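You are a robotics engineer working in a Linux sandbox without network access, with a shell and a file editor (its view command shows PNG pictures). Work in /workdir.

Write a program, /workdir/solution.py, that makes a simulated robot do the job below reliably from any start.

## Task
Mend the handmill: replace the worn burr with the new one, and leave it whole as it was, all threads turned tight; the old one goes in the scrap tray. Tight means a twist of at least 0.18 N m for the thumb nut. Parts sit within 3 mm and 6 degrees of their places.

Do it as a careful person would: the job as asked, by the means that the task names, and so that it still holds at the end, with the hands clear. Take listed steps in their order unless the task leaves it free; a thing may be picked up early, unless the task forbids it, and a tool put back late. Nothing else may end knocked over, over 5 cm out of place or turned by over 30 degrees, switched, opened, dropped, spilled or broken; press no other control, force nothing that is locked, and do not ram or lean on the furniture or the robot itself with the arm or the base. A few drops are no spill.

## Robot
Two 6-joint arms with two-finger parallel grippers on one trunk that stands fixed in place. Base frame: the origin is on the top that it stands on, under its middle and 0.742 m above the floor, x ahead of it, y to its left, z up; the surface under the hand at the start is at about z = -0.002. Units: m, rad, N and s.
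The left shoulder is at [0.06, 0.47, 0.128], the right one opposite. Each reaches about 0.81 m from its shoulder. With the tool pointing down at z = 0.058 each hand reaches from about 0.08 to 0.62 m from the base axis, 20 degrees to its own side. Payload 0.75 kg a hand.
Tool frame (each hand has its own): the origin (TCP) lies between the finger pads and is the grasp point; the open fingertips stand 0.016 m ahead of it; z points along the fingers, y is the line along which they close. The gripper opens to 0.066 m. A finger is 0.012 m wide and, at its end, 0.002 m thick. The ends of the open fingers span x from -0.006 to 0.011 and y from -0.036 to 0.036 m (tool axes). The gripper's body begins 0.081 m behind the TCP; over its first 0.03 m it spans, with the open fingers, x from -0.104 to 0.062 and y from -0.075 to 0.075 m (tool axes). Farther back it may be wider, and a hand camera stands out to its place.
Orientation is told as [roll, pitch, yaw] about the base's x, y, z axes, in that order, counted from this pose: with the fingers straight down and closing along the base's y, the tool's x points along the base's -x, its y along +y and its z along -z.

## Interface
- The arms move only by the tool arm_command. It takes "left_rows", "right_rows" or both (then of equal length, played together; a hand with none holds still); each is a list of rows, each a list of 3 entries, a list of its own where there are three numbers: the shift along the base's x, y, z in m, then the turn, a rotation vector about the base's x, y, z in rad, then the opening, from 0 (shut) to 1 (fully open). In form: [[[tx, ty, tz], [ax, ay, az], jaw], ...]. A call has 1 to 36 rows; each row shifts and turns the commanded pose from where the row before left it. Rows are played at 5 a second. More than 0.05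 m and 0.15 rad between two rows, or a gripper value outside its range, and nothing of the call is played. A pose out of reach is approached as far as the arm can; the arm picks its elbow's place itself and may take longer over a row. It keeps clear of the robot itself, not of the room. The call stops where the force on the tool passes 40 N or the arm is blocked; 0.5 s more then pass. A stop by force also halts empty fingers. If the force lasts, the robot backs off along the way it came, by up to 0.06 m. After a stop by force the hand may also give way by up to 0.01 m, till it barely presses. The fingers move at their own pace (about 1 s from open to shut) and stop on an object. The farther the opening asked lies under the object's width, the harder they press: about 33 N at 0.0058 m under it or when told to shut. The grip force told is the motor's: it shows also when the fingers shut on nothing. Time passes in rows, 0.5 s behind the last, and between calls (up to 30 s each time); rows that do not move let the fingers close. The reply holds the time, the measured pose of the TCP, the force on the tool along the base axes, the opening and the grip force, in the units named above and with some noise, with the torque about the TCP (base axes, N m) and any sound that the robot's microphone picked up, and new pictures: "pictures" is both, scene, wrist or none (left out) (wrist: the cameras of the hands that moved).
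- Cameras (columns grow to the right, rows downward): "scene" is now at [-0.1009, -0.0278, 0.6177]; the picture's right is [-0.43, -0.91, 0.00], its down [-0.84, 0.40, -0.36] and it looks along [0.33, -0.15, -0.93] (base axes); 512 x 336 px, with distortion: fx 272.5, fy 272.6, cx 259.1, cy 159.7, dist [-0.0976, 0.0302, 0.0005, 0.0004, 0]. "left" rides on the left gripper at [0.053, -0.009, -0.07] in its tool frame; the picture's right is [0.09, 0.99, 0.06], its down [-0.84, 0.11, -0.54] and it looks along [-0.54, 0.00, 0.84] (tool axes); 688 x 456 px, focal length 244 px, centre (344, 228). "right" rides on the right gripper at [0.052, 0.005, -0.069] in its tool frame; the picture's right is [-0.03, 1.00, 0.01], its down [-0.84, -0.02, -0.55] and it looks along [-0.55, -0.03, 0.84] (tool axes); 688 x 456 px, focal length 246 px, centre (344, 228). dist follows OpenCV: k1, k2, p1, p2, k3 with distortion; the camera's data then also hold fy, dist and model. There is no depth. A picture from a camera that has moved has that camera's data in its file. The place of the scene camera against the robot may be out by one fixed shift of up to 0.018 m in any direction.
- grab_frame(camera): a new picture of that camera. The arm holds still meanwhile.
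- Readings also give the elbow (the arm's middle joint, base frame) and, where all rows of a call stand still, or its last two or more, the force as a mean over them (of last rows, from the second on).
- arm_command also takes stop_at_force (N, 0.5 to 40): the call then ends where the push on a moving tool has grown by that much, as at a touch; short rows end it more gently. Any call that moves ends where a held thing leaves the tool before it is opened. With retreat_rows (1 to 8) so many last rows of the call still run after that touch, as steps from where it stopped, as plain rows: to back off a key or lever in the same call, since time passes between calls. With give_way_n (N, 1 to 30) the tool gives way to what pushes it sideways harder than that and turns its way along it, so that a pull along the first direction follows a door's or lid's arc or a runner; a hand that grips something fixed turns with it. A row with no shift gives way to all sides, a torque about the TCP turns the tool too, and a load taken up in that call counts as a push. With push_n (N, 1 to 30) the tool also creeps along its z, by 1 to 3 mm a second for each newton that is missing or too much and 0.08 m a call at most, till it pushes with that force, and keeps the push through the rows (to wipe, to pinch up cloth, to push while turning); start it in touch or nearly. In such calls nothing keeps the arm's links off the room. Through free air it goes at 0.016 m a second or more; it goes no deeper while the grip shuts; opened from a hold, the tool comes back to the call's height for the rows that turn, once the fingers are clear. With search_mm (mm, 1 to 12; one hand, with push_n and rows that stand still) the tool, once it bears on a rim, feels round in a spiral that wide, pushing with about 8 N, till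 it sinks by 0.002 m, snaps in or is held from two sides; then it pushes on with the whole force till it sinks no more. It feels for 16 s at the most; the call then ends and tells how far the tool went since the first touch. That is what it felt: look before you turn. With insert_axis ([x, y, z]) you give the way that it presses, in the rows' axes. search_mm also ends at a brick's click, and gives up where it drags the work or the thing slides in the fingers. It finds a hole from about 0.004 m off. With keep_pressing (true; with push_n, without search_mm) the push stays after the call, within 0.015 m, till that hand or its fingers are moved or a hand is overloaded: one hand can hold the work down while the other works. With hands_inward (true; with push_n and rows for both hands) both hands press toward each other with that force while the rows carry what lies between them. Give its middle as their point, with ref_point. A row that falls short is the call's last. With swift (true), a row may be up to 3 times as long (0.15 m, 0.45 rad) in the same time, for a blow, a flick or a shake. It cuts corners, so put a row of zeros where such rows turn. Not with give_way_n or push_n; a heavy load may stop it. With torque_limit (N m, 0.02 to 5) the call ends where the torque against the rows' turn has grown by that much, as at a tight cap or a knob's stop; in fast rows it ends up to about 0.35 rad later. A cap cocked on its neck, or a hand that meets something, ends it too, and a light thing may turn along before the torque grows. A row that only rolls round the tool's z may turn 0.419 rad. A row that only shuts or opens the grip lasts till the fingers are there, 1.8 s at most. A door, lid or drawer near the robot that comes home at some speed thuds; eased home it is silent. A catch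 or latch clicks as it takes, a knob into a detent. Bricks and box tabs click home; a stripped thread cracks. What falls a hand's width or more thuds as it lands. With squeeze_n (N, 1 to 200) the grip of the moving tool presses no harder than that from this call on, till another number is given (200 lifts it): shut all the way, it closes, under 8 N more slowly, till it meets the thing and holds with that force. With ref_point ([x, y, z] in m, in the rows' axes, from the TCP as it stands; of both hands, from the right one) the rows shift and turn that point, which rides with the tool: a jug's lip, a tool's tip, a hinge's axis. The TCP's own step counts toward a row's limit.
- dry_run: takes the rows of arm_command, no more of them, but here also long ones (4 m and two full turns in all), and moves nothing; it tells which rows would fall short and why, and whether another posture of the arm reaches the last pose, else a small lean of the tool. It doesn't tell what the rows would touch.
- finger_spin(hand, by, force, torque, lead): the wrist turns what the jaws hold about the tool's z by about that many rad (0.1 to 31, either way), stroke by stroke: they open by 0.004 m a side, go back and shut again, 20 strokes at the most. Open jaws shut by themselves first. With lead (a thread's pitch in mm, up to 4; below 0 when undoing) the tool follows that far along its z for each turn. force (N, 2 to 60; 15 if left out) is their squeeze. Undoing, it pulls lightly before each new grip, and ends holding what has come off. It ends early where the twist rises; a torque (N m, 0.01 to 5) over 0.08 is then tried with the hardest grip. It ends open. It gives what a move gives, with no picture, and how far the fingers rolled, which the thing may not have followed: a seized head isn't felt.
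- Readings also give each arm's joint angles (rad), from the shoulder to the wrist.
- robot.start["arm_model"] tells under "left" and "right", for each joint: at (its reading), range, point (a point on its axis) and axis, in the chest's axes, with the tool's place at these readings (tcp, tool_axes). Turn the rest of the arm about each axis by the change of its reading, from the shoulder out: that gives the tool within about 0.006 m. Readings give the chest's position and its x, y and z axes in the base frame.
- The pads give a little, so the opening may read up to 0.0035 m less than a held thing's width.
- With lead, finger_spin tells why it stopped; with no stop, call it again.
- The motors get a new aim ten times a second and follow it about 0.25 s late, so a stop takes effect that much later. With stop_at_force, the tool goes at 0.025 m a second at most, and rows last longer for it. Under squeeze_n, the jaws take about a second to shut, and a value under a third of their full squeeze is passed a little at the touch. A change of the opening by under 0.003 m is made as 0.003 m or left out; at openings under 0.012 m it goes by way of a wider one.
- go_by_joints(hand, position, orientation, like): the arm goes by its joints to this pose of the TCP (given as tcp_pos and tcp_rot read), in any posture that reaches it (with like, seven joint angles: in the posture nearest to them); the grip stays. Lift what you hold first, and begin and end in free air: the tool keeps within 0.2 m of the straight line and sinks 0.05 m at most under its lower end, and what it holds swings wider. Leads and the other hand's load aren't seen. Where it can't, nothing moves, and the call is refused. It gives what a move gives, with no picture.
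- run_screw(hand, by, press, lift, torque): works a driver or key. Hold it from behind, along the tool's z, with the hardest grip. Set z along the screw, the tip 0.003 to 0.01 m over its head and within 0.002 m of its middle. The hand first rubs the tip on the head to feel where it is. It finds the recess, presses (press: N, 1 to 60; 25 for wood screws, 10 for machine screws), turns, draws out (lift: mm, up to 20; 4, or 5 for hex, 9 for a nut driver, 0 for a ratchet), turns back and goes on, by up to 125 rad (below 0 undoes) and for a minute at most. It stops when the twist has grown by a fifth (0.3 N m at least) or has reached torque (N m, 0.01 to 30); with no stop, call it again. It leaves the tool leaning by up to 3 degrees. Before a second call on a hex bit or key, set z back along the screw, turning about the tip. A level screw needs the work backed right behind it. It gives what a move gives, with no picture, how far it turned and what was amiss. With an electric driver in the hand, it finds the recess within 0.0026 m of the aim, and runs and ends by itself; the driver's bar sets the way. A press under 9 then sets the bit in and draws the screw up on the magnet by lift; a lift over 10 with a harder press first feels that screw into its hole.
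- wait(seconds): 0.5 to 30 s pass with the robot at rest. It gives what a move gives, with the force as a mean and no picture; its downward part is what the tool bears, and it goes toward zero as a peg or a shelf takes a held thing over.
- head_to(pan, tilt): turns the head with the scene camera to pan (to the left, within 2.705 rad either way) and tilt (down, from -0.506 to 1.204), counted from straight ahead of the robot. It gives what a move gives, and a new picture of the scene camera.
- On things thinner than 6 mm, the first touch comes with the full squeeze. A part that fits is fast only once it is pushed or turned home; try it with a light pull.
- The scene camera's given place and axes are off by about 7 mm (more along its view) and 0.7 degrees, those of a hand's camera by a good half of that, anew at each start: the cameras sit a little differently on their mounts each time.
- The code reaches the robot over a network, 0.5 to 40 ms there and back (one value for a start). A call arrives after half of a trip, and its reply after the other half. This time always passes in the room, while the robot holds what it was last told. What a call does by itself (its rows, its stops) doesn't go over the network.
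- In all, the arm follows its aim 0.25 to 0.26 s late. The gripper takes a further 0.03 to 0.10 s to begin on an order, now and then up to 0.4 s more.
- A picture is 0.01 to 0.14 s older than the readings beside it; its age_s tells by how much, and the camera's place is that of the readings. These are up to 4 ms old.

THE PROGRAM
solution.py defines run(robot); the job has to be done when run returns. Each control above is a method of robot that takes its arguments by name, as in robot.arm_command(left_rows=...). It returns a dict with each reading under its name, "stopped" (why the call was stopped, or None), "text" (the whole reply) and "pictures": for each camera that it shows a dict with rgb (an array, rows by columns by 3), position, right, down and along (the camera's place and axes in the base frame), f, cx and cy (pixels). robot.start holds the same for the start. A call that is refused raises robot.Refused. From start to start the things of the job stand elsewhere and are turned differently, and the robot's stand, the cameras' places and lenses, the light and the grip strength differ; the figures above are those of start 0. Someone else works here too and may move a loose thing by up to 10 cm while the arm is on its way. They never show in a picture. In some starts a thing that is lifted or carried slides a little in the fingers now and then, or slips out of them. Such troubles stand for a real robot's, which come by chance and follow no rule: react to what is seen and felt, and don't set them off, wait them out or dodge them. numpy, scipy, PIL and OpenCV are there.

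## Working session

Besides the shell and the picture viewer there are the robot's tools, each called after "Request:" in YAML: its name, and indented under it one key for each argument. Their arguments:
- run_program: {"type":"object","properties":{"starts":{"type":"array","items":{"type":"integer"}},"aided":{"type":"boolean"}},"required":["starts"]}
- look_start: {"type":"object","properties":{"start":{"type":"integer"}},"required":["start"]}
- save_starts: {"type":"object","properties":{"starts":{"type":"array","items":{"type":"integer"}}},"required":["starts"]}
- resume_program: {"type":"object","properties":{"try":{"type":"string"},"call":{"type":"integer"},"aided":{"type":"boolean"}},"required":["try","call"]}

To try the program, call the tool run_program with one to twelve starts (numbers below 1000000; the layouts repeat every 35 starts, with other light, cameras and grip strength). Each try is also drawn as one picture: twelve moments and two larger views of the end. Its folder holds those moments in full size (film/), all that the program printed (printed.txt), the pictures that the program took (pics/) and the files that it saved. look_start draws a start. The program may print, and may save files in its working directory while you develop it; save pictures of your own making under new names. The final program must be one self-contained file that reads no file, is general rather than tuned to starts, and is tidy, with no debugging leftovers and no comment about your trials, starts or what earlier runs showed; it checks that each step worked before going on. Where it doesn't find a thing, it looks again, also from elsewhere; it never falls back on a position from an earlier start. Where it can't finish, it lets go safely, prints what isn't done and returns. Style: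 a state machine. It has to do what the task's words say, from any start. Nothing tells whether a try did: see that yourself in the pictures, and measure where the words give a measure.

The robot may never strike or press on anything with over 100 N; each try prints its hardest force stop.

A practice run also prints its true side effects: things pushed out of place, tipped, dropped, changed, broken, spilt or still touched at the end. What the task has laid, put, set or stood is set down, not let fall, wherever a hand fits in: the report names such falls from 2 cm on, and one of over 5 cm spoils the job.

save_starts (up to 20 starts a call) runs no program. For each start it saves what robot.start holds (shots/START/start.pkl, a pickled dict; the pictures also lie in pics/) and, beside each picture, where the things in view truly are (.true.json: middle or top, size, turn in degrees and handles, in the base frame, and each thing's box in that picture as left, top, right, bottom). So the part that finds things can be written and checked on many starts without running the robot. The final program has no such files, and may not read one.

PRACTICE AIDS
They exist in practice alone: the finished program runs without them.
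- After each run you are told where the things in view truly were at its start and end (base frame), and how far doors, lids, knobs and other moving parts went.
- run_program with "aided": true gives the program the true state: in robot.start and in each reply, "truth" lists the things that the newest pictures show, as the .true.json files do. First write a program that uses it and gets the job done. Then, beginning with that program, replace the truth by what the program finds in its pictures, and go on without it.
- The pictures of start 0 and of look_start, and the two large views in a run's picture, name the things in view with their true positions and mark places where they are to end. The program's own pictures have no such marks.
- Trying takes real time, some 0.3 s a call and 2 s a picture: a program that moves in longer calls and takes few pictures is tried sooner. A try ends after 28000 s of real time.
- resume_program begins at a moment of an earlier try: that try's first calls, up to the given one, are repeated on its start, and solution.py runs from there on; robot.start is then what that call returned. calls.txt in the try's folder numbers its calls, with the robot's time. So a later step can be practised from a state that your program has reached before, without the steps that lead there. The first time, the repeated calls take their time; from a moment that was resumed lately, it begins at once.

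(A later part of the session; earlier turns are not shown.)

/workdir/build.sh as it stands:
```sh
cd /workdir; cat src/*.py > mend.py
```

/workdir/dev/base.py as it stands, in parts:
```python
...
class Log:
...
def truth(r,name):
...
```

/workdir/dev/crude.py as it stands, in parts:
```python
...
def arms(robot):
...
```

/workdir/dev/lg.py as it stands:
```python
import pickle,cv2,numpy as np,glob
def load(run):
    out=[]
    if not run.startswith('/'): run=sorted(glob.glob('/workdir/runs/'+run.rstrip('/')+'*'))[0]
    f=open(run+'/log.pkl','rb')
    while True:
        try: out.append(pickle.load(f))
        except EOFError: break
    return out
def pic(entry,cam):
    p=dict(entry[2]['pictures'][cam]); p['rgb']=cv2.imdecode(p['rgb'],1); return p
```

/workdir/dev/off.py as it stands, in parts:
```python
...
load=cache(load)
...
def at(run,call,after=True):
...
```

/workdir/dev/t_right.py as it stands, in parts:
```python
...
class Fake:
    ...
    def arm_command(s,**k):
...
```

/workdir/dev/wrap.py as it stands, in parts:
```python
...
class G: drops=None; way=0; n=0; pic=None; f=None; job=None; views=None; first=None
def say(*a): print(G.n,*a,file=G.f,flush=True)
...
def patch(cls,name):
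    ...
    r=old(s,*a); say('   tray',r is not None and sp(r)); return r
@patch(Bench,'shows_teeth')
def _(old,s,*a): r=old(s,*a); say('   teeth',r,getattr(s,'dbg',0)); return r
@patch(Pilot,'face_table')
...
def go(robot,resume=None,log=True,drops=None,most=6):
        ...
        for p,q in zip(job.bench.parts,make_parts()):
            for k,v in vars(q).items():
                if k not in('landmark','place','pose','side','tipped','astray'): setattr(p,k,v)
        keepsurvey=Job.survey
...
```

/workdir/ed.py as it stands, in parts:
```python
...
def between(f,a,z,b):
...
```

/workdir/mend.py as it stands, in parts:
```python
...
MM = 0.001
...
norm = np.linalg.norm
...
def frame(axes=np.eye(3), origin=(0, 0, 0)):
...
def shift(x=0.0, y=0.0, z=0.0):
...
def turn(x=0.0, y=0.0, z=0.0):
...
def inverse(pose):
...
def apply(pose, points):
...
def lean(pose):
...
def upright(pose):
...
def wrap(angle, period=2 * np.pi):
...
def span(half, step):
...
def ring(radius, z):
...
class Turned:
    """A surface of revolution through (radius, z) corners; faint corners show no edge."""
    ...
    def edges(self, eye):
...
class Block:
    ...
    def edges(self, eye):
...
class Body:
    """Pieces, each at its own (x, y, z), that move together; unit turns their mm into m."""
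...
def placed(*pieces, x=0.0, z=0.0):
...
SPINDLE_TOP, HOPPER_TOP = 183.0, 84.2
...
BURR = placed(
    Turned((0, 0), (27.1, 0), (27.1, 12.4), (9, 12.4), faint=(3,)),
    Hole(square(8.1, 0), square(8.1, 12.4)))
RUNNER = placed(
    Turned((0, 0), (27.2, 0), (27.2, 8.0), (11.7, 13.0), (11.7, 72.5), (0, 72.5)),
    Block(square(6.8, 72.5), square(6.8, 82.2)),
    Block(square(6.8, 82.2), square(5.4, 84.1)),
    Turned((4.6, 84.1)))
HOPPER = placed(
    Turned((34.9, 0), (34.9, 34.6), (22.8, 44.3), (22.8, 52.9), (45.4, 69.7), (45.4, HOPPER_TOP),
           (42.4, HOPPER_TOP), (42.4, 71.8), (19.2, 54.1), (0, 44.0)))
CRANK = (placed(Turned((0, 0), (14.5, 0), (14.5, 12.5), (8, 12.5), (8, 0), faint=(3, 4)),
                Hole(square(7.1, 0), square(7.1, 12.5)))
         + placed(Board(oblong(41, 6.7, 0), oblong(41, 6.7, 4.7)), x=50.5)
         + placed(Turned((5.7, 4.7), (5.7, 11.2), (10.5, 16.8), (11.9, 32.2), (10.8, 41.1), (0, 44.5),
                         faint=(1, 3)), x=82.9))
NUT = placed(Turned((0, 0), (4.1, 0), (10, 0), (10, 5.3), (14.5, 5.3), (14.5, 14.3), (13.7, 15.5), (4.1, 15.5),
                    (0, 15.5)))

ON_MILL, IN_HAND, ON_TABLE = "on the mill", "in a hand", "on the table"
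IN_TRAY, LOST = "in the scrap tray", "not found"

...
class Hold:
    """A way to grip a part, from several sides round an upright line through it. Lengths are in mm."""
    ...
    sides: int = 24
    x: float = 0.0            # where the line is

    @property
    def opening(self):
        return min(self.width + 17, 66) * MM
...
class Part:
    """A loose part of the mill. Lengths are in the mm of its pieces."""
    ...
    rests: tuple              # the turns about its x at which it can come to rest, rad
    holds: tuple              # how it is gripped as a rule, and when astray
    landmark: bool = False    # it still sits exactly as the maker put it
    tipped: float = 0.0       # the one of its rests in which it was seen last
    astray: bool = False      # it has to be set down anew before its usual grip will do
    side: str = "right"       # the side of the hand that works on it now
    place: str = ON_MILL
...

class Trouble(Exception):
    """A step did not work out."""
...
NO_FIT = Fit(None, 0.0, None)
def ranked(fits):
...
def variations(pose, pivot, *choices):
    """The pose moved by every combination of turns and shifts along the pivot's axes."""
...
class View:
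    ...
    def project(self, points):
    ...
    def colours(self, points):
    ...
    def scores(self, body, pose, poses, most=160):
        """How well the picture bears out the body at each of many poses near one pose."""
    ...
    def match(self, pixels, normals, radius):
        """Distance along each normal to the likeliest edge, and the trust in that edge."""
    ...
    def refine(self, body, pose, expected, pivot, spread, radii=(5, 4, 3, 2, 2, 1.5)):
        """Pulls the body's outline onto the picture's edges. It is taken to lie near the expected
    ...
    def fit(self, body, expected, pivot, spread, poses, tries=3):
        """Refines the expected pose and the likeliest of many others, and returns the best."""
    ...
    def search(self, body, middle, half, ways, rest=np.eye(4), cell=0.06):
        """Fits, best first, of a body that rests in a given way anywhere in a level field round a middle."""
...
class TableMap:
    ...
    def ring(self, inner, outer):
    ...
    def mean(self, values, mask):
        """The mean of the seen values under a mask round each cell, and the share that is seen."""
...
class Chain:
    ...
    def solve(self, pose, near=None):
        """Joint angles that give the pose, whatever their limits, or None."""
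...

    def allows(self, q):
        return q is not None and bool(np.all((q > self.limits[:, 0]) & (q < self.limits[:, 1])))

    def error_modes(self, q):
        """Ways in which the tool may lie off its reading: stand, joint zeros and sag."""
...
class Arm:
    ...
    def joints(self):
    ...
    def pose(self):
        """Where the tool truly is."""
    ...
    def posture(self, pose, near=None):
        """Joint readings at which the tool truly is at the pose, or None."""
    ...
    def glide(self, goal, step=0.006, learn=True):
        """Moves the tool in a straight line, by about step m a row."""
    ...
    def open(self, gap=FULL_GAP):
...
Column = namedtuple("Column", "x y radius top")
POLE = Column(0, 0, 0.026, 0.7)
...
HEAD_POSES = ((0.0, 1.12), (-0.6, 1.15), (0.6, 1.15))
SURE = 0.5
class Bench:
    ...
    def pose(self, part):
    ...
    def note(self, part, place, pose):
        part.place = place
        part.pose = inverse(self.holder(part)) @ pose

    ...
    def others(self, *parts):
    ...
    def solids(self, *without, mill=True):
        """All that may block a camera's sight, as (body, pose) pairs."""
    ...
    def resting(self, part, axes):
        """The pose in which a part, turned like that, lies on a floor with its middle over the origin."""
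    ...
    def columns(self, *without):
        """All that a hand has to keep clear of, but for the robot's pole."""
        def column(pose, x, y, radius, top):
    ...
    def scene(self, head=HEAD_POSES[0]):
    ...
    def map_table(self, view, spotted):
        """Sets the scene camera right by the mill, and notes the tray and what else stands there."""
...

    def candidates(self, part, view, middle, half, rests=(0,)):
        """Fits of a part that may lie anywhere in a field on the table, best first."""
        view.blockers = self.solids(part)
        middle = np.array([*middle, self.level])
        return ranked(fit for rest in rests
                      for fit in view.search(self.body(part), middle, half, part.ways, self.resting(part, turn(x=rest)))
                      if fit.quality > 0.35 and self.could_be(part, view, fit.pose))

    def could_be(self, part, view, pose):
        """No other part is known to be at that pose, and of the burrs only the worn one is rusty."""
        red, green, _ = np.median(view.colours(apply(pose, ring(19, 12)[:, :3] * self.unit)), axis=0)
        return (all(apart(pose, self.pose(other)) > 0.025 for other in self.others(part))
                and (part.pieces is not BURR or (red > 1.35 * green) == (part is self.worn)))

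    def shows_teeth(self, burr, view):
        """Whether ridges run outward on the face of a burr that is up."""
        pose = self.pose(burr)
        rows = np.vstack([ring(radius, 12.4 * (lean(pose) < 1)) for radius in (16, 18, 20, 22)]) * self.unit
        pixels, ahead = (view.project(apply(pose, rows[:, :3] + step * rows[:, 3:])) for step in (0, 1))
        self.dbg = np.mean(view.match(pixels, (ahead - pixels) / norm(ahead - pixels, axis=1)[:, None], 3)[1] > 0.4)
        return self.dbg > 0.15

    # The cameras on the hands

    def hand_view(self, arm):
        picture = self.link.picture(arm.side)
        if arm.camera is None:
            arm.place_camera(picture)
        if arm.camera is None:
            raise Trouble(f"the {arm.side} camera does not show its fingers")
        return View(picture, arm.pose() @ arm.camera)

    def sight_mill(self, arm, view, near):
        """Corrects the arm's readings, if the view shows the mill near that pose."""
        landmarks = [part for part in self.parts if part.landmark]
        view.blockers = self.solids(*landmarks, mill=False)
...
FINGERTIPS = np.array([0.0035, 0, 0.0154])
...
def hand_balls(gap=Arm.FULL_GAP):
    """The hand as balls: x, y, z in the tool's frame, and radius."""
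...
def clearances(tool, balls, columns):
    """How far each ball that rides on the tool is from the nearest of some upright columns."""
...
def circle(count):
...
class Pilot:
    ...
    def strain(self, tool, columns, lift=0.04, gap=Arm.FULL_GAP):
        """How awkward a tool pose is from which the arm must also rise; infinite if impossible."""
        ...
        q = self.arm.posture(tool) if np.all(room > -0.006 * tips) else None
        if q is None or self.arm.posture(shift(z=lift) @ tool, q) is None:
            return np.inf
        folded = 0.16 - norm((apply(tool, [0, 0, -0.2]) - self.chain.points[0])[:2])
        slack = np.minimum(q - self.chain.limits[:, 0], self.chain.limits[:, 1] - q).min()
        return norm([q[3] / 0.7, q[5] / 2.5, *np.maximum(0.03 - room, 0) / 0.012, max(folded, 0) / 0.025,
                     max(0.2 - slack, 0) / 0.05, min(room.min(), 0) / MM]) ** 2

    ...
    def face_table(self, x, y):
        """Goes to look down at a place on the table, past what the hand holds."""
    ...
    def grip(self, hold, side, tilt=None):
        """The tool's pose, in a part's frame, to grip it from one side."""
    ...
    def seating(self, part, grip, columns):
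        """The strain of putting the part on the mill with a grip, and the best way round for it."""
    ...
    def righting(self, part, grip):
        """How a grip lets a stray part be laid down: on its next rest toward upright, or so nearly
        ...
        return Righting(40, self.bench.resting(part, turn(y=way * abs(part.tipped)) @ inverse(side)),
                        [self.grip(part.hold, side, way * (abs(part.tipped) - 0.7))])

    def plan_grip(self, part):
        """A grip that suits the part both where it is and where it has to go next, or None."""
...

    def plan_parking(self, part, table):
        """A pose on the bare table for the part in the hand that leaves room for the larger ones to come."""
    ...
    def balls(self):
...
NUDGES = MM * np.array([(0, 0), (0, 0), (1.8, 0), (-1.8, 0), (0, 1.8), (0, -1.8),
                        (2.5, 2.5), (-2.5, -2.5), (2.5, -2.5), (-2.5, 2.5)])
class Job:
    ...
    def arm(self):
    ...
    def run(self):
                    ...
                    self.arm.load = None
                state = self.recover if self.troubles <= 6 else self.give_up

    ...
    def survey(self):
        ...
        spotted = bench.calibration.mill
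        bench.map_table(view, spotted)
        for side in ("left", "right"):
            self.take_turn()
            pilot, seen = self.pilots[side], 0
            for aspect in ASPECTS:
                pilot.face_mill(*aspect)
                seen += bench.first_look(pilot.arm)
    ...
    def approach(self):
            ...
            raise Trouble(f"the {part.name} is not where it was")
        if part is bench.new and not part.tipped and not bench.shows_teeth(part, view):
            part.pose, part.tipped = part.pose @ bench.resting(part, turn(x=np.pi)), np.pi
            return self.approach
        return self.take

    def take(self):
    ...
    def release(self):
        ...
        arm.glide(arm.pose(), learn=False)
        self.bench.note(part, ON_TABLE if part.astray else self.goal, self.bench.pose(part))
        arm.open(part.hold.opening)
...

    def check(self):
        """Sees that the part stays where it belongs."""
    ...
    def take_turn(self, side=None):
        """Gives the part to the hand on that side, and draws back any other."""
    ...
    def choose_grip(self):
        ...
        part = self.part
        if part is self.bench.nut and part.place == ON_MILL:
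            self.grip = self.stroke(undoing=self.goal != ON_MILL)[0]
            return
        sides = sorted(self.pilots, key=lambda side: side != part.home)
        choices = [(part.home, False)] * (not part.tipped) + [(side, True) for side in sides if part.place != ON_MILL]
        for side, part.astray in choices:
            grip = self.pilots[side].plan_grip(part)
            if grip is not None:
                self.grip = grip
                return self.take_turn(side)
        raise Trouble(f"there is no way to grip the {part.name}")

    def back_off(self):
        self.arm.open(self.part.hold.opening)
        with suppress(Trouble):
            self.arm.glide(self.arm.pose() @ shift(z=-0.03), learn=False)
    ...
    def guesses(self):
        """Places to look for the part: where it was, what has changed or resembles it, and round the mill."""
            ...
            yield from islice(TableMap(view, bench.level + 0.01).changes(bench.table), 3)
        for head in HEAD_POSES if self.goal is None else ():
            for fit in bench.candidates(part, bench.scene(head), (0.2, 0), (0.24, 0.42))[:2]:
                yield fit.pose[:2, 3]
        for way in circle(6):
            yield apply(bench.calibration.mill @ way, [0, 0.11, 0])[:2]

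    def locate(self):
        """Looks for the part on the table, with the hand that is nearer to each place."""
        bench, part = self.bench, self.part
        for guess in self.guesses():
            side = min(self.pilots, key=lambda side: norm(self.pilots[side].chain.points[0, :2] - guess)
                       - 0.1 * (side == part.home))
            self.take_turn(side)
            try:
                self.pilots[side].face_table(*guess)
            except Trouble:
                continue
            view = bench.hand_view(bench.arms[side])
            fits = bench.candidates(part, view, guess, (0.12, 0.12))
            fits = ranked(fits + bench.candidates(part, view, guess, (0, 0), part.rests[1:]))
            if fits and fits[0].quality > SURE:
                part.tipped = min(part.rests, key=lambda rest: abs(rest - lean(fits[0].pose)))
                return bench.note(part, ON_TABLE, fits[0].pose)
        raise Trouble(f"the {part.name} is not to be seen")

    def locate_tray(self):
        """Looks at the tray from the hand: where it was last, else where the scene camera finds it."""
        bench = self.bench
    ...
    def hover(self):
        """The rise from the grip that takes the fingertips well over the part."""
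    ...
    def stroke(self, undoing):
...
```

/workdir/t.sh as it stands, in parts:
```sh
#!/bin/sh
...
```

View /workdir/pics/a.png

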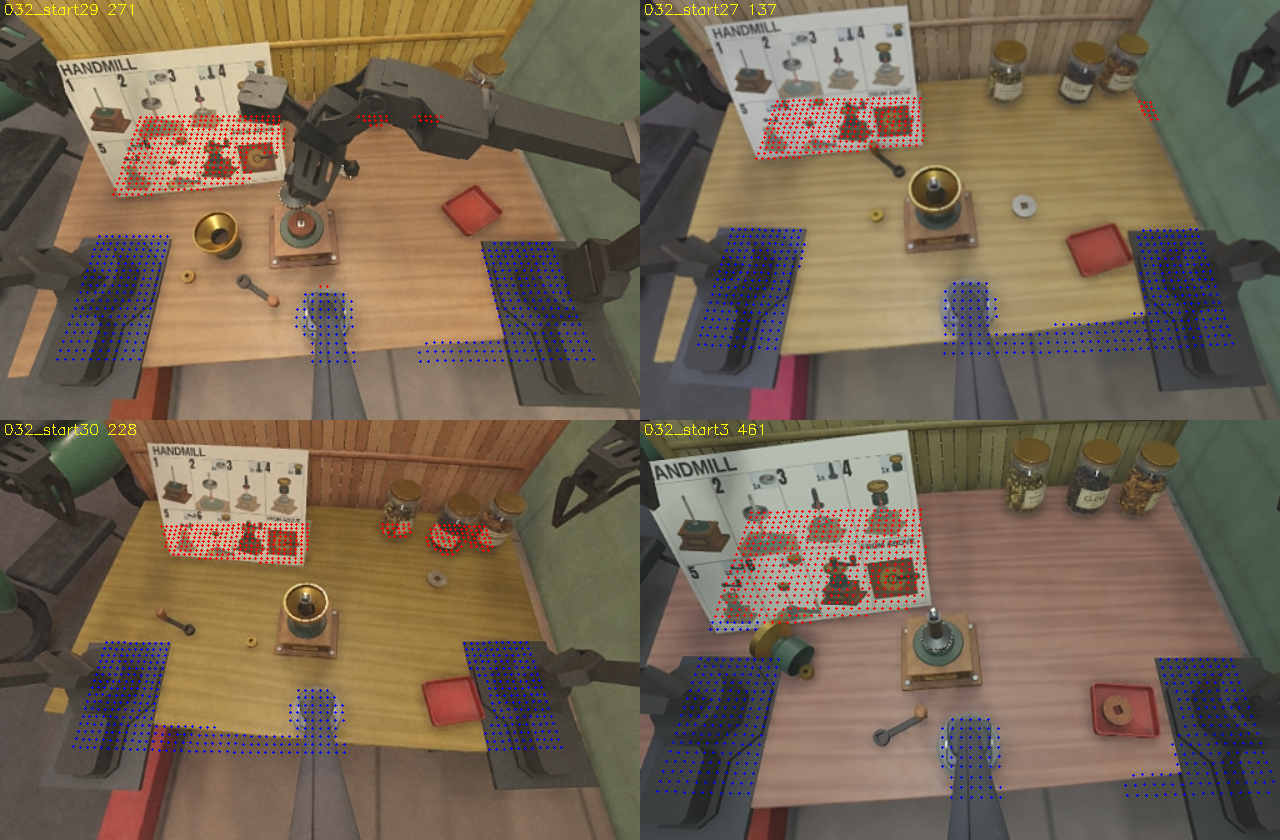

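```bash
cd /workdir && export OMP_NUM_THREADS=1 OPENBLAS_NUM_THREADS=1; grep "cand new" runs/032_start29/trace.txt | cut -c1-150; ./t.sh 032_start30 280 300 | grep -v "settle" ; python3 - <<'EOF'
import sys; sys.path.insert(0,'/workdir/dev')
from off import *
np.set_printoptions(precision=3,suppress=True,linewidth=190)
job,b,v=at('032_start29',343); p=job.pilots['right']; part=b.new; print(b.pose(part)[:3,3],part.tipped,b.level)
cols=b.columns(part); pose=upright(b.pose(part))
for side in circle(8):
    g=p.grip(part.holds[0],side); T=pose@g; balls=hand_balls(.066)
    print(clearances(T,balls,cols).min().round(3),(apply(T,balls[:,:3])[:,2]-balls[:,3]-b.level).min().round(3),p.chain.solve(T),p.strain(T,cols),p.seating(part,g,cols)[0])
job,b,v=at('032_start34',625); a=b.arms['left']; print(a.joints(),a.chain.limits.T, a.pose()[:3,3])
L=load('032_start30')
for c in (241,242,257,258): print(c,[L[c][2][k] for k in('left_tcp_pos','left_tcp_rot','left_finger_gap','left_ft_force')],len(L[c][1]['left_rows']))
EOF
python3 o.py 032_start30 3 400 236:-crank 292:-crank 284:-crank
```

```text
28    cand new burr [(0.5, array([410.1, 170.7, -13. ]), 0), (0.45, array([403.6, 168.2,  -4.2]), 0)] ([0.364, -0.06, 0.0], 0)
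31    cand new burr [(0.51, array([386.4, 168. ,   0.3]), 0)] ([0.364, -0.06, 0.0], 0)
31    cand new burr [(0.47, array([386.1, 168.9,  15.9]), 82), (0.36, array([390.3, 171.7,  20.9]), 94)] ([0.364, -0.06, 0.0], 0)
281 crank q0.85 d [0.2 2.6 -0. -0.2 -0.2 0.5] [196.9 319.3 -6.2] r[0.1 -0.3 69.2] ERR [-0.2 0.3 0.7] yaw 0 tilt 0/0
281 TAKE crank clock 551.7
284 crank q0.81 d [-1.6 -0.8 -0.1 0.1 -0.3 0.2] [197. 319. -6.1] r[-0. -0.3 69.2] ERR [-0.1 0.1 0.8] yaw 0 tilt 0/0
289 push [-3.6 -2.4 0.5 0.3 -0.4 -0.1] F [-0.1 1.1 4.4] h 1.6
290 push [-3.9 -3.2 -1.8 0.5 -0.5 2.3] F [-2.6 0.8 16.4] h 1.6
291 push [-0. -0.1 2. -0.1 0. 0.1] F [-3. -0.5 8.1] h 1.6
292 shut 0.0122 33.3
292 LIFT crank clock 563.3
293 push [-0. -3. -0.6 -0.5 1.1 -1.3] F [0. -1.2 -2.8] h 41.4
295 crank q0.81 d [3.8 -1.5 -6. -0.3 0.2 -0.2] [29.2 0.3 12.3] r[179.9 -10.8 -179.6] ERR [-1.1 0.5 1.5] yaw -0 tilt 1/0
295 PARK crank clock 566.4
298 crank q0.79 d [1.2 -0.7 -1.4 0. 0. -0.] [29.2 0.4 12.3] r[179.9 -10.8 -179.5] ERR [0.2 1.3 1.] yaw 1 tilt 1/2
[0.386 0.168 0.   ] 0 -0.006535143811813587
-0.028 0.013 None inf 2.9689173614027102
-0.011 0.013 [ 1.193  1.277  0.234 -0.39   1.064  0.648] inf 3.783463718339193
-0.025 0.013 [ 1.029  1.131  0.527  0.32   0.869 -0.523] inf 2.968917361402699
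-0.037 0.013 None inf 3.7834637183391857
-0.045 0.013 None inf 2.9689173614027076
-0.042 0.013 None inf 3.78346371833919
-0.043 0.013 None inf 2.968917361402707
-0.041 0.013 None inf 3.7834637183391875
[ 1.173  0.154  2.127  0.054  0.831 -2.986] [[-2.984 -1.745  0.45  -1.6    0.25  -2.984]
 [ 2.984  1.152  3.037  1.6    2.129  2.984]] [0.186 0.159 0.019]
241 [[0.2079, 0.3425, 0.0127], [0.01, -0.163, 1.133], 0.0122, [-0.5, 1.9, 0.3]] 2
242 [[0.2071, 0.342, 0.0465], [0.009, -0.155, 1.128], 0.0, [-0.6, -0.5, -2.9]] 8
257 [[0.205, 0.3398, 0.0124], [0.014, -0.164, 1.142], 0.0122, [1.1, -0.2, 0.3]] 2
258 [[0.2042, 0.3402, 0.0423], [0.018, -0.166, 1.14], 0.0, [0.5, 0.3, -3.7]] 8Traceback (most recent call last):
  File "/workdir/o.py", line 10, in <module>
    i,tag=a.split(':'); i=int(i); v=[x for x in V if x[0]==i and tag.lstrip('-') in x[1]][-1]; px=v[3]
                                    ~~~~~~~~~~~~~~~~~~~~~~~~~~~~~~~~~~~~~~~~~~~~~~~~~~~~~^^^^
IndexError: list index out of range
```

```bash
cd /workdir && python3 - <<'EOF'
import glob,re,numpy as np
for f in sorted(glob.glob('runs/029*/trace.txt')+glob.glob('runs/03[012]*/trace.txt')):
    out=[]
    for l in open(f):
        m=re.match(r'(\d+) +(.*) in a hand q([\d.]+) d \[(.*?)\]',l)
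        if m:
            d=np.array(m[4].split(),float)
            if np.linalg.norm(d[3:])>2.5 or np.linalg.norm(d[:3])>70: out.append(f'{m[1]}{m[2][:3]}:{np.linalg.norm(d[:3]):.0f}/{np.linalg.norm(d[3:]):.1f}')
    if out: print(f[5:-10],*out)
import sys; sys.path.insert(0,'/workdir/dev')
from off import *
L=load('032_start30')
for c in (238,239,240,241,242,289,290,291,292,293): print(c,[L[c][2][k] for k in('clock','left_tcp_pos','left_tcp_rot','left_finger_gap','left_ft_force')],(t:=truth(L[c][2],'crank')) and (t['centre'],t['tilt']))
EOF
```

```text
029_start10 166hop:29/3.1 203run:67/3.1 343hop:29/2.7
029_start11 165hop:37/2.5 391hop:57/4.6
029_start16 169hop:16/2.7 201run:112/0.9 313run:114/0.1
029_start3 156hop:25/3.2 187run:129/1.7 306run:120/0.6 345hop:28/2.6
029_start4 207hop:27/2.7 332run:71/0.3 363hop:51/4.2
029_start7 191run:88/2.5 324hop:29/2.6
029_start8 168hop:20/2.6 198run:71/2.1
029_start9 160hop:37/3.5 191run:115/1.0 336hop:27/3.5
030_start12 164hop:47/3.6 197run:143/1.4 297run:132/1.0 348hop:61/4.1
030_start13 142hop:12/2.5 315hop:38/3.3
030_start14 106thu:7/4.0
030_start17 166hop:41/4.1 203run:106/1.5 315run:88/0.5 353hop:26/2.8
030_start18 179run:90/2.5
030_start19 185hop:43/4.3 223run:131/0.3 229run:78/4.7 336run:103/0.5 353run:12/3.5
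030_start20 152hop:26/3.1 187run:129/2.8
030_start21 141hop:25/3.2 173run:88/1.5 270run:111/0.7
030_start22 165hop:26/2.9 196run:120/1.6 314run:112/0.6 334hop:25/2.8
030_start23 335hop:31/3.6
030_start24 158hop:18/2.6 192run:112/1.7 306run:120/0.3 344hop:25/2.9
030_start28 213hop:30/3.6
031_start14 218run:100/2.5 330run:109/1.1
031_start20 190run:124/1.5 304run:107/1.5
031_start25 358hop:71/5.9
031_start26 121cra:109/2.2 144hop:26/2.7 319hop:27/2.8
032_start29 270run:108/2.4
032_start3 191hop:28/3.0 239run:133/1.7 390run:132/0.4 411run:126/0.7
032_start30 148thu:100/2.4
032_start31 131thu:4/2.6 158thu:99/2.3 421run:73/1.5 460wor:18/2.7 515new:40/6.1 545run:78/0.5 555run:82/6.0 583hop:70/6.4
032_start32 192hop:37/4.3
032_start33 233hop:33/3.0 266run:117/2.0 451hop:89/5.5 506hop:83/5.4
032_start34 191cra:388/37.5 229cra:76/1.6 254hop:73/4.0 302run:119/1.5 307run:47/5.9 418run:120/0.8 423run:9/4.7 457hop:90/7.8 537cra:73/6.6
238 [486.8, [0.2083, 0.3423, 0.0128], [0.009, -0.163, 1.133], 0.03, [0.1, -0.3, 2.2]] ([0.219, 0.355, 0.018], 0)
239 [487.8, [0.2086, 0.3421, 0.0125], [0.007, -0.163, 1.133], 0.0307, [-2.9, 1.3, 15.9]] ([0.219, 0.355, 0.018], 0)
240 [488.7, [0.2083, 0.3422, 0.0126], [0.009, -0.163, 1.133], 0.03, [-0.6, -0.2, 3.9]] ([0.219, 0.355, 0.018], 0)
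241 [490.1, [0.2079, 0.3425, 0.0127], [0.01, -0.163, 1.133], 0.0122, [-0.5, 1.9, 0.3]] ([0.219, 0.355, 0.018], 0)
242 [491.9, [0.2071, 0.342, 0.0465], [0.009, -0.155, 1.128], 0.0, [-0.6, -0.5, -2.9]] ([0.217, 0.351, 0.018], 0)
289 [560.0, [0.2026, 0.34, 0.0127], [0.012, -0.159, 1.225], 0.03, [-0.1, 1.1, 4.4]] ([0.212, 0.353, 0.018], 0)
290 [561.0, [0.2028, 0.34, 0.0126], [0.011, -0.159, 1.223], 0.0303, [-2.6, 0.8, 16.4]] ([0.212, 0.353, 0.018], 0)
291 [561.9, [0.2027, 0.34, 0.0127], [0.011, -0.159, 1.225], 0.0303, [-3.0, -0.5, 8.1]] ([0.212, 0.353, 0.018], 0)
292 [563.3, [0.2018, 0.3404, 0.0125], [0.016, -0.159, 1.225], 0.0122, [-1.3, 0.4, 4.3]] ([0.212, 0.353, 0.018], 0)
293 [565.4, [0.2004, 0.3407, 0.0511], [0.016, -0.154, 1.217], 0.0122, [0.0, -1.2, -2.8]] ([0.212, 0.354, 0.056], 0)
```

```bash
cd /workdir && cat > solution.py <<'EOF'
import sys; sys.path.insert(0,'/workdir/dev')
from base import *
def run(robot):
    robot=Log(robot)
    for i in range(8):
        r=robot.arm_command(left_rows=[[[0,0,.0025],[0,0,0],0.]]*2,**({'pictures':'wrist'} if i<2 else {}))
        t=truth(r,'crank'); print(r['left_tcp_pos'],r['left_finger_gap'],r['stopped'],t and (t['centre'],t['tilt']))
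EOF
```

```text
(no output)
```

Request:
resume_program:
  try: "032_start30"
  call: 241
  aided: true

```text
start 30: the program ran to its end; ended at 498 s after 8 calls; force stops 0; side effects: none; picture: runs/033_start30/film.png
truly, at the start (base frame, m): new burr middle [0.352, -0.332, 0.002], turned -47.0 degrees; runner with its shaft middle [0.197, 0.021, 0.123], turned -95.0 degrees; brass hopper middle [0.197, 0.021, 0.104], turned -95.0 degrees; crank middle [0.194, -0.018, 0.174], turned -95.0 degrees; thumb nut middle [0.197, 0.021, 0.172], turned -95.0 degrees; scrap tray top [0.024, -0.301, 0.0], turned -83.0 degrees; sealed herb jar middle [0.49, -0.383, 0.068], turned -135.0 degrees; sealed herb jar middle [0.543, -0.24, 0.068], turned -49.0 degrees; sealed herb jar middle [0.503, -0.511, 0.068], turned -101.0 degrees; leaflet middle [0.513, 0.22, 0.121], turned -97.0 degrees; scrap tray middle [0.024, -0.301, 0.007], turned -83.0 degrees
truly, at the end (base frame, m): new burr middle [0.352, -0.332, 0.002], turned -47.0 degrees; runner with its shaft middle [0.197, 0.021, 0.123], turned -101.0 degrees; brass hopper middle [0.197, 0.021, 0.104], turned -95.0 degrees; crank middle [0.217, 0.355, 0.018], turned 65.0 degrees; thumb nut middle [0.17, 0.157, 0.003], turned -45.0 degrees; scrap tray top [0.024, -0.301, 0.0], turned -83.0 degrees; leaflet middle [0.513, 0.22, 0.121], turned -97.0 degrees; sealed herb jar middle [0.49, -0.383, 0.068], turned -135.0 degrees; sealed herb jar middle [0.503, -0.511, 0.068], turned -101.0 degrees; scrap tray middle [0.024, -0.301, 0.007], turned -83.0 degrees; sealed herb jar middle [0.543, -0.24, 0.068], turned -49.0 degrees
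[0.2063, 0.3447, 0.0146] 0.0122 None ([0.218, 0.357, 0.02], 1)
[0.2067, 0.3444, 0.0198] 0.0122 None ([0.218, 0.356, 0.025], 1)
[0.2068, 0.3445, 0.0243] 0.0122 None ([0.218, 0.357, 0.03], 1)
[0.2064, 0.3446, 0.029] 0.0122 None ([0.218, 0.357, 0.034], 1)
[0.2067, 0.3441, 0.0336] 0.0 stopped in row 2 (left hand): the held thing left the tool; the commanded pose is now the measured one ([0.217, 0.355, 0.018], 0)
[0.2052, 0.3465, 0.0365] 0.0 None ([0.217, 0.355, 0.018], 0)
[0.2045, 0.3473, 0.0399] 0.0 None ([0.217, 0.355, 0.018], 0)
[0.2044, 0.3474, 0.0458] 0.0 None ([0.217, 0.355, 0.018], 0)
```

```bash
cd /workdir && export OMP_NUM_THREADS=1 OPENBLAS_NUM_THREADS=1; cat > /tmp/n.py <<'EOF'
import sys; sys.path.insert(0,'/workdir/dev')
from off import *
cases=[]
for run,calls,flip in (('032_start29',(121,124,155),1),('032_start30',(140,143),0),('032_start30',(170,173,178,196),1),('032_start31',(116,119,148,152,158,180,184,189,195,212,215,220),0),('031_start14',(110,114,97),0)):
    for c in calls:
        job,b,v=at(run,c); v.blockers=b.solids(b.nut); P=b.pose(b.nut)
        if c==195: job,b,v=at(run,c,False); v.blockers=b.solids(b.nut); P=b.pose(b.nut)
        if flip: P=P@shift(z=.0185)@turn(x=np.pi)
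        cases.append([v,P,b.unit])
def body(p,u):
    rb,rc,h,r,ch,cz,top=p
    return Body(placed(Turned((0,0),(rb,0),(rc,0),(rc,h),(r-ch,h),(r,h+cz),(r,top-cz),(r-ch,top),(rb,top),(0,top))),u)
def q(p,keep=False):
    out=[]
    for c in cases:
        v,P,u=c
        if keep: s=span(.004,.001); f=v.fit(body(p,u),P,P,[.05]*3+[.005]*3,variations(P,P,0,0,0,s,s,s)); c[1]=f.pose
        else: f=v.refine(body(p,u),P,P,P,[.05]*3+[.005]*3,radii=(3,2,1.5))
        out.append(f.quality+v.scores(body(p,u),f.pose,f.pose[None])[0]*(not keep))
    return np.array(out)
np.set_printoptions(precision=2)
p=np.array([4.1,8.8,4,14.5,.6,.8,15.5]); print(q(p,True)); best=q(p).mean()
for it in range(5):
    for i in (0,1,2,4,5,6):
        for d in (.6,-.6,.2,-.2):
            t=p.copy(); t[i]+=d
            if t[4]<-.01 or t[5]<-.01: continue
            s=q(t).mean()
            if s>best: best,p=s,t
    print(p,best,q(p,True)); best=q(p).mean()
EOF
python3 /tmp/n.py; grep -h "face" runs/032_start3/trace.txt | sed -n '6,17p' | tr '\n' ' '; grep -h "face" runs/032_start31/trace.txt | tail -13 | tr '\n' ' '
```

```text
[0.69 0.54 0.62 0.57 0.5  0.69 0.61 0.62 0.58 0.71 0.67 0.59 0.64 0.56 0.72 0.8  0.73 0.72 0.68 0.74 0.69 0.69 0.6  0.74]
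[ 4.3  8.8  3.8 14.5  0.4  0.  15.5] 1.2903021481658727 [0.77 0.63 0.7  0.65 0.61 0.77 0.59 0.64 0.56 0.74 0.68 0.61 0.6  0.66 0.62 0.66 0.72 0.73 0.77 0.8  0.73 0.77 0.64 0.8 ]
[ 4.5  9.2  3.8 14.5  0.4  0.  15.5] 1.3150047865366559 [0.78 0.76 0.81 0.66 0.65 0.76 0.64 0.65 0.58 0.75 0.66 0.56 0.58 0.68 0.61 0.74 0.77 0.73 0.77 0.77 0.7  0.78 0.61 0.81]
[ 4.5  9.2  3.8 14.5  0.4  0.  16.1] 1.316986330699309 [0.79 0.76 0.8  0.66 0.63 0.78 0.61 0.63 0.57 0.68 0.61 0.58 0.61 0.68 0.58 0.69 0.76 0.76 0.79 0.81 0.79 0.78 0.6  0.81]
[ 4.5  9.2  3.8 14.5  0.4  0.  16.1] 1.3117167114721935 [0.79 0.77 0.79 0.65 0.63 0.78 0.62 0.62 0.58 0.68 0.63 0.56 0.59 0.68 0.59 0.7  0.77 0.76 0.79 0.8  0.76 0.77 0.59 0.81]
[ 4.5  9.2  3.8 14.5  0.4  0.  16.1] 1.3134235020230556 [0.79 0.77 0.8  0.66 0.64 0.78 0.62 0.62 0.58 0.69 0.62 0.57 0.59 0.68 0.61 0.7  0.77 0.76 0.78 0.8  0.75 0.77 0.58 0.81]
312    face right 0.064 -0.296 328    face right 0.064 -0.272 372    face right 0.232 -0.369 396    face right 0.218 -0.433 461    face left 0.179 0.351 463    face left 0.218 0.398 465    face left 0.293 0.091 467    face left 0.281 0.06 470    face left 0.219 0.15 474    face left 0.109 0.141 476    face left 0.062 0.042 478    face left 0.125 -0.049 471    face right 0.208 -0.316 487    face right 0.207 -0.099 596    face left 0.211 0.485 599    face left 0.022 0.1 602    face left 0.261 0.511 607    face left 0.282 0.069 611    face left 0.235 0.169 613    face left 0.126 0.179 615    face left 0.063 0.088 617    face left 0.109 -0.011 622    face left 0.219 -0.021 635    face left 0.212 0.485 638    face left 0.022 0.101 
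```

```bash
cd /workdir && cp -r src /tmp/src_032 && python3 - <<'EOF'
import sys; sys.path.insert(0,'/workdir'); from ed import *
between('b',"NUT = placed(","\nON_MILL,","""NUT = placed(Turned((0, 0), (4.4, 0), (9.2, 0), (9.2, 3.8), (14.5, 3.8), (14.5, 15.2), (14.1, 15.5), (4.4, 15.5),
                    (0, 15.5)))
""")
sub('b',"Turned((34.9, 0), (34.9, 34.6),","Turned((30.7, 0), (34.9, 0), (34.9, 34.6),")
sub('b',"""    x: float = 0.0            # where the line is
""","""    x: float = 0.0            # where the line is
    beyond: float = 0.0       # how much farther the tips go, the way the fingers point
""")
sub('b',"# how it is gripped as a rule, and when astray","# the usual way to grip it, then others for when it has strayed")
sub('b',"    astray: bool = False      # it has to be set down anew before its usual grip will do\n","    hold: Hold = None         # the one of its holds that is in use\n")
between('b',"    @property\n    def hold(self):","class Trouble",'''    def __post_init__(self):
        self.hold = self.holds[0]

    @property
    def astray(self):
        """It has to be set down anew before its usual hold will do."""
        return self.hold is not self.holds[0]


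def make_parts():
    burr = dict(pieces=BURR, bulk=((0, 27, 12.4),), ways=4, seat=76.5, gates=(SPINDLE_TOP, 85), rests=(0, np.pi / 2),
                holds=(Hold(54.2, (3.5, 0, 5.8), [0.68]), Hold(54.2, (0, 0, 6.2), span(2.4, 0.2), beyond=5)))
    return (Part("thumb nut", "left", NUT, bulk=((0, 14.4, 15.5),), ways=12,
                 seat=174.1, gates=(SPINDLE_TOP,), rests=(0, np.pi / 2, np.pi),
                 holds=(Hold(28.8, (-1.5, 0, 3.5), [0.0]), Hold(28.8, (0, 0, 9.6), span(2.4, 0.12), 12, beyond=7))),
            Part("crank", "left", CRANK, bulk=((0, 14.5, 12.5), (40, 14.5, 5), (83, 12, 44.5)), ways=1,
                 seat=161.7, gates=(SPINDLE_TOP, 173), rests=(0, 1.4, -1.4),
                 holds=(Hold(13.4, (0, 0, -2), [0.2], 2, x=27),
                        Hold(23.4, (0, 0, 27), span(1.5, 0.15), 12, x=82.9, beyond=8),
                        Hold(29.0, (0, 0, 6.2), span(0.9, 0.15), 2, beyond=6))),
            Part("hopper", "left", HOPPER, bulk=((0, 45.4, HOPPER_TOP),), ways=12,
                 seat=69.5, gates=(SPINDLE_TOP, 98, 78), rests=(0, 1.42, np.pi), landmark=True,
                 holds=(Hold(3.0, (0, 44, 74), [0.35]), Hold(4.0, (0, 44, 80), span(0.9, 0.15), beyond=7),
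                        Hold(4.2, (0, 32.8, 6), [2.3, 2.45, -2.3, -2.45], beyond=10))),
            Part("runner", "right", RUNNER, bulk=((0, 27, 13), (0, 12, 84.1)), ways=4,
                 seat=88.9, gates=(SPINDLE_TOP, 97), rests=(0, 1.82), landmark=True,
                 holds=(Hold(23.0, (4, 0, 44), [0.5]), Hold(23.0, (0, 0, 42), span(1.8, 0.15), beyond=9))),
            Part("worn burr", "right", landmark=True, **burr),
            Part("new burr", "right", place=LOST, **burr))


''')
between('e',"    def plan_grip(self, part):","    def plan_parking(",'''    def plan_grip(self, part, hold):
        """The strain of the easiest grip of a kind, both where the part is and where it goes next, and that grip."""
        columns, pose, gap = self.bench.columns(part), self.bench.pose(part), hold.opening
        pose, usual = pose if part.tipped else upright(pose), hold is part.holds[0]
        lift = (SPINDLE_TOP + 25 - part.seat) * self.bench.unit if part.place == ON_MILL else 0.04
        floor = apply(pose, self.bench.body(part).edges(np.zeros(3))[0])[:, 2].min()
        least, best = np.inf, None
        for side, tilt in product(circle(hold.sides), hold.tilts):
            tool = pose @ self.grip(hold, side, tilt)
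            askew = abs(tool[2, 1]) * gap / 2
            tips = apply(tool, FINGERTIPS)[2] - askew - 0.005 * abs(tool[2, 0])
            sunk = 0 if usual else max(floor + MM - tips, 0)
            tool = shift(z=sunk) @ tool
            grip = inverse(pose) @ tool
            strain = (askew / 0.0025) ** 2 + (sunk / 0.003) ** 2
            strain += self.strain(tool, columns, lift, gap) if strain < min(least, 25) else np.inf
            if strain < least and usual:
                strain += 2 * self.seating(part, grip, columns)[0]
            elif strain < least:
                strain += self.righting(part, grip).strain + self.strain(tool @ shift(z=-0.05), columns, 0.08, gap) / 2
            if strain < least:
                least, best = strain, grip
        return least, best

''')
sub('e',"[self.grip(part.hold, side, way * (abs(part.tipped) - 0.7))])","[self.grip(part.holds[1], side, way * (abs(part.tipped) - 0.7))])")
sub('e',"""        if q is None or self.arm.posture(shift(z=lift) @ tool, q) is None:
            return np.inf
""","""        if not self.chain.allows(q, 0.03) or self.arm.posture(shift(z=lift) @ tool, q) is None:
            return np.inf
""")
sub('e',"""        slack = np.minimum(q - self.chain.limits[:, 0], self.chain.limits[:, 1] - q).min()
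""","")
sub('e',"max(0.2 - slack, 0)","max(0.2 - self.chain.slack(q), 0)")
between('d',"    def allows(self, q):","    def error_modes",'''    def slack(self, q):
        return np.minimum(q - self.limits[:, 0], self.limits[:, 1] - q).min()

    def allows(self, q, slack=0.0):
        return q is not None and self.slack(q) > slack

''')
between('e',"    def candidates(self","    # The cameras on the hands",'''    def candidates(self, part, view, middle, half, rests=(0,)):
        """Fits of a part that may lie anywhere in a field on the table, best first."""
        view.blockers = self.solids(part)
        middle = np.array([*middle, self.level])
        return ranked(fit for rest in rests
                      for fit in view.search(self.body(part), middle, half, part.ways, self.resting(part, turn(x=rest)))
                      if fit.quality > 0.35 and self.could_be(part, view, fit.pose))

    def could_be(self, part, view, pose):
        """Nothing else is known to be at that pose, and of the burrs only the worn one is rusty."""
        middle = apply(pose, [0, 0, part.bulk[0][2] * self.unit / 2])
        taken = ([POLE, *(column._replace(radius=0.012) for column in self.bystanders if column.top > 0.1)]
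                 + [Column(*self.pose(other)[:2, 3], 0.02, 0) for other in self.others(part)])
        red, green, _ = np.median(view.colours(apply(pose, ring(19, 12)[:, :3] * self.unit)), axis=0)
        return (all(norm(middle[:2] - [x, y]) > radius for x, y, radius, _ in taken)
                and (part.pieces is not BURR or (red > 1.35 * green) == (part is self.worn)))

    def turned_over(self, part, view):
        """The pose of a flat-lying nut or new burr that has its other face up than was thought, else None."""
        pose, nudges = self.pose(part), span(0.005, 0.00125)
        other = pose @ shift(z=part.bulk[0][2] * self.unit) @ turn(x=np.pi)
        if part is self.new:
            return other if self.toothed(view, pose) == (lean(pose) > 1) else None
        fits = [view.fit(self.body(part), near, near, [0.02] * 3 + [0.005] * 3,
                         variations(near, near, 0, 0, 0, nudges, nudges, nudges)) for near in (pose, other)]
        return fits[1].pose if fits[1].quality > fits[0].quality + 0.04 else None

    def toothed(self, view, pose):
        """Whether ridges run outward on the upper face of a burr."""
        rows = np.vstack([ring(radius, 12.4 * (lean(pose) < 1)) for radius in (16, 18, 20, 22)]) * self.unit
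        pixels, ahead = (view.project(apply(pose, rows[:, :3] + step * rows[:, 3:])) for step in (0, 1))
        trust = view.match(pixels, (ahead - pixels) / norm(ahead - pixels, axis=1)[:, None], 3)[1]
        return np.mean(trust > 0.4) > 0.15

''')
between('f',"        if part is bench.new and not part.tipped and not bench.shows_teeth","        return self.take\n","""        if part in (bench.nut, bench.new) and part.fell and part.place == ON_TABLE and part.tipped in (0, np.pi):
            pose = bench.turned_over(part, view)
            if pose is not None:
                part.pose, part.tipped = pose, np.pi - part.tipped
                return self.approach
""")
sub('b',"    tipped: float = 0.0 ","    fell: bool = False        # it has been dropped or lost from sight\n    tipped: float = 0.0 ")
sub('e',"        part.place = place\n","        part.place, part.fell = place, part.fell or place == LOST\n")
between('f',"        if part is self.bench.nut and part.place == ON_MILL:\n            self.grip","    def back_off",'''        if part is self.bench.nut and part.place == ON_MILL:
            self.grip = self.stroke(undoing=self.goal != ON_MILL)[0]
            return
        choices = [] if part.tipped else [(part.home, part.holds[:1])]
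        if part.place != ON_MILL:
            choices += [(side, part.holds[1:]) for side in sorted(self.pilots, key=lambda side: side != part.home)]
        for side, holds in choices:
            _, grip, hold = min(((*self.pilots[side].plan_grip(part, hold), hold) for hold in holds),
                                key=lambda plan: plan[0])
            if grip is not None:
                self.grip, part.hold = grip, hold
                return self.take_turn(side)
        raise Trouble(f"there is no way to grip the {part.name}")

''')
between('f',"        self.bench.note(part, ON_TABLE if part.astray","    def check(self):","""        self.bench.note(part, LOST if part.astray else self.goal, self.bench.pose(part))
        if part.astray:
            self.back_off()
            return self.seek
        arm.open(part.hold.opening)
        arm.glide(shift(z=self.hover()) @ arm.pose())
        return self.check

""")
between('f',"        for head in HEAD_POSES if self.goal is None","    def locate_tray",'''        for head in HEAD_POSES if self.goal is None else ():
            self.take_turn()
            for fit in bench.candidates(part, bench.scene(head), (0.2, 0), (0.24, 0.42))[:2]:
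                yield fit.pose[:2, 3]
        for way in circle(5):
            yield apply(bench.calibration.mill @ way, [0, 0.12, 0])[:2]
        yield from np.array([(0.1, 0.27), (0.28, 0.3), (0.1, -0.27), (0.33, -0.3)])

    def locate(self):
        """Looks for the part on the table, with the hand that is nearer to each place."""
        bench, part, best = self.bench, self.part, NO_FIT
        for count, guess in enumerate(self.guesses()):
            side = min(self.pilots, key=lambda side: norm(self.pilots[side].chain.points[0, :2] - guess)
                       - 0.1 * (side == part.home))
            self.take_turn(side)
            with suppress(Trouble):
                self.pilots[side].face_table(*guess)
                view = bench.hand_view(bench.arms[side])
                for half, rests in (0.12, [0]), (0, part.rests[1:]), (0.06, part.rests[1:]):
                    if half != 0.06 or best.quality < 0.7:
                        best = ranked([best, *bench.candidates(part, view, guess, (half, half), rests)])[0]
            if best.quality > (SURE if count > 3 or 1 < lean(best.pose if best.quality else frame()) < 2 else 0.6):
                part.tipped = min(part.rests, key=lambda rest: abs(rest - lean(best.pose)))
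                return bench.note(part, ON_TABLE, best.pose)
        raise Trouble(f"the {part.name} is not to be seen")

''')
sub('f',"""        bench.map_table(view, spotted)
        self.locate()
        self.take_turn()
        bench.map_table(bench.scene(), bench.calibration.mill)
        return self.choose
""","""        bench.map_table(view, spotted)
        self.take_turn()
        bench.map_table(bench.scene(), bench.calibration.mill)
        self.locate()
        return self.choose
""")
sub('f',"self.troubles <= 6","self.troubles < len(NUDGES) - 1")
sub('dev/wrap.py',"""@patch(Bench,'shows_teeth')
def _(old,s,*a): r=old(s,*a); say('   teeth',r,getattr(s,'dbg',0)); return r""","""@patch(Bench,'turned_over')
def _(old,s,*a): r=old(s,*a); say('   turned over',r is not None,round(G.fit.quality,2)); return r""")
for f in ('dev/wrap.py','dev/off.py'):
    sub(f,"'side','tipped','astray')","'side','tipped','fell','hold')")
sub('dev/wrap.py',"            for k,v in vars(q).items():\n","            p.hold=q.holds[[h is p.hold for h in p.holds].index(True) if p.hold else 0]\n            for k,v in vars(q).items():\n")
sub('dev/off.py',"        for k,v in vars(q).items():\n","        p.hold=q.holds[[h is p.hold for h in p.holds].index(True) if p.hold else 0]\n        for k,v in vars(q).items():\n")
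EOF
sh build.sh; python3 -c "import mend"
```

```text
(no output)
```

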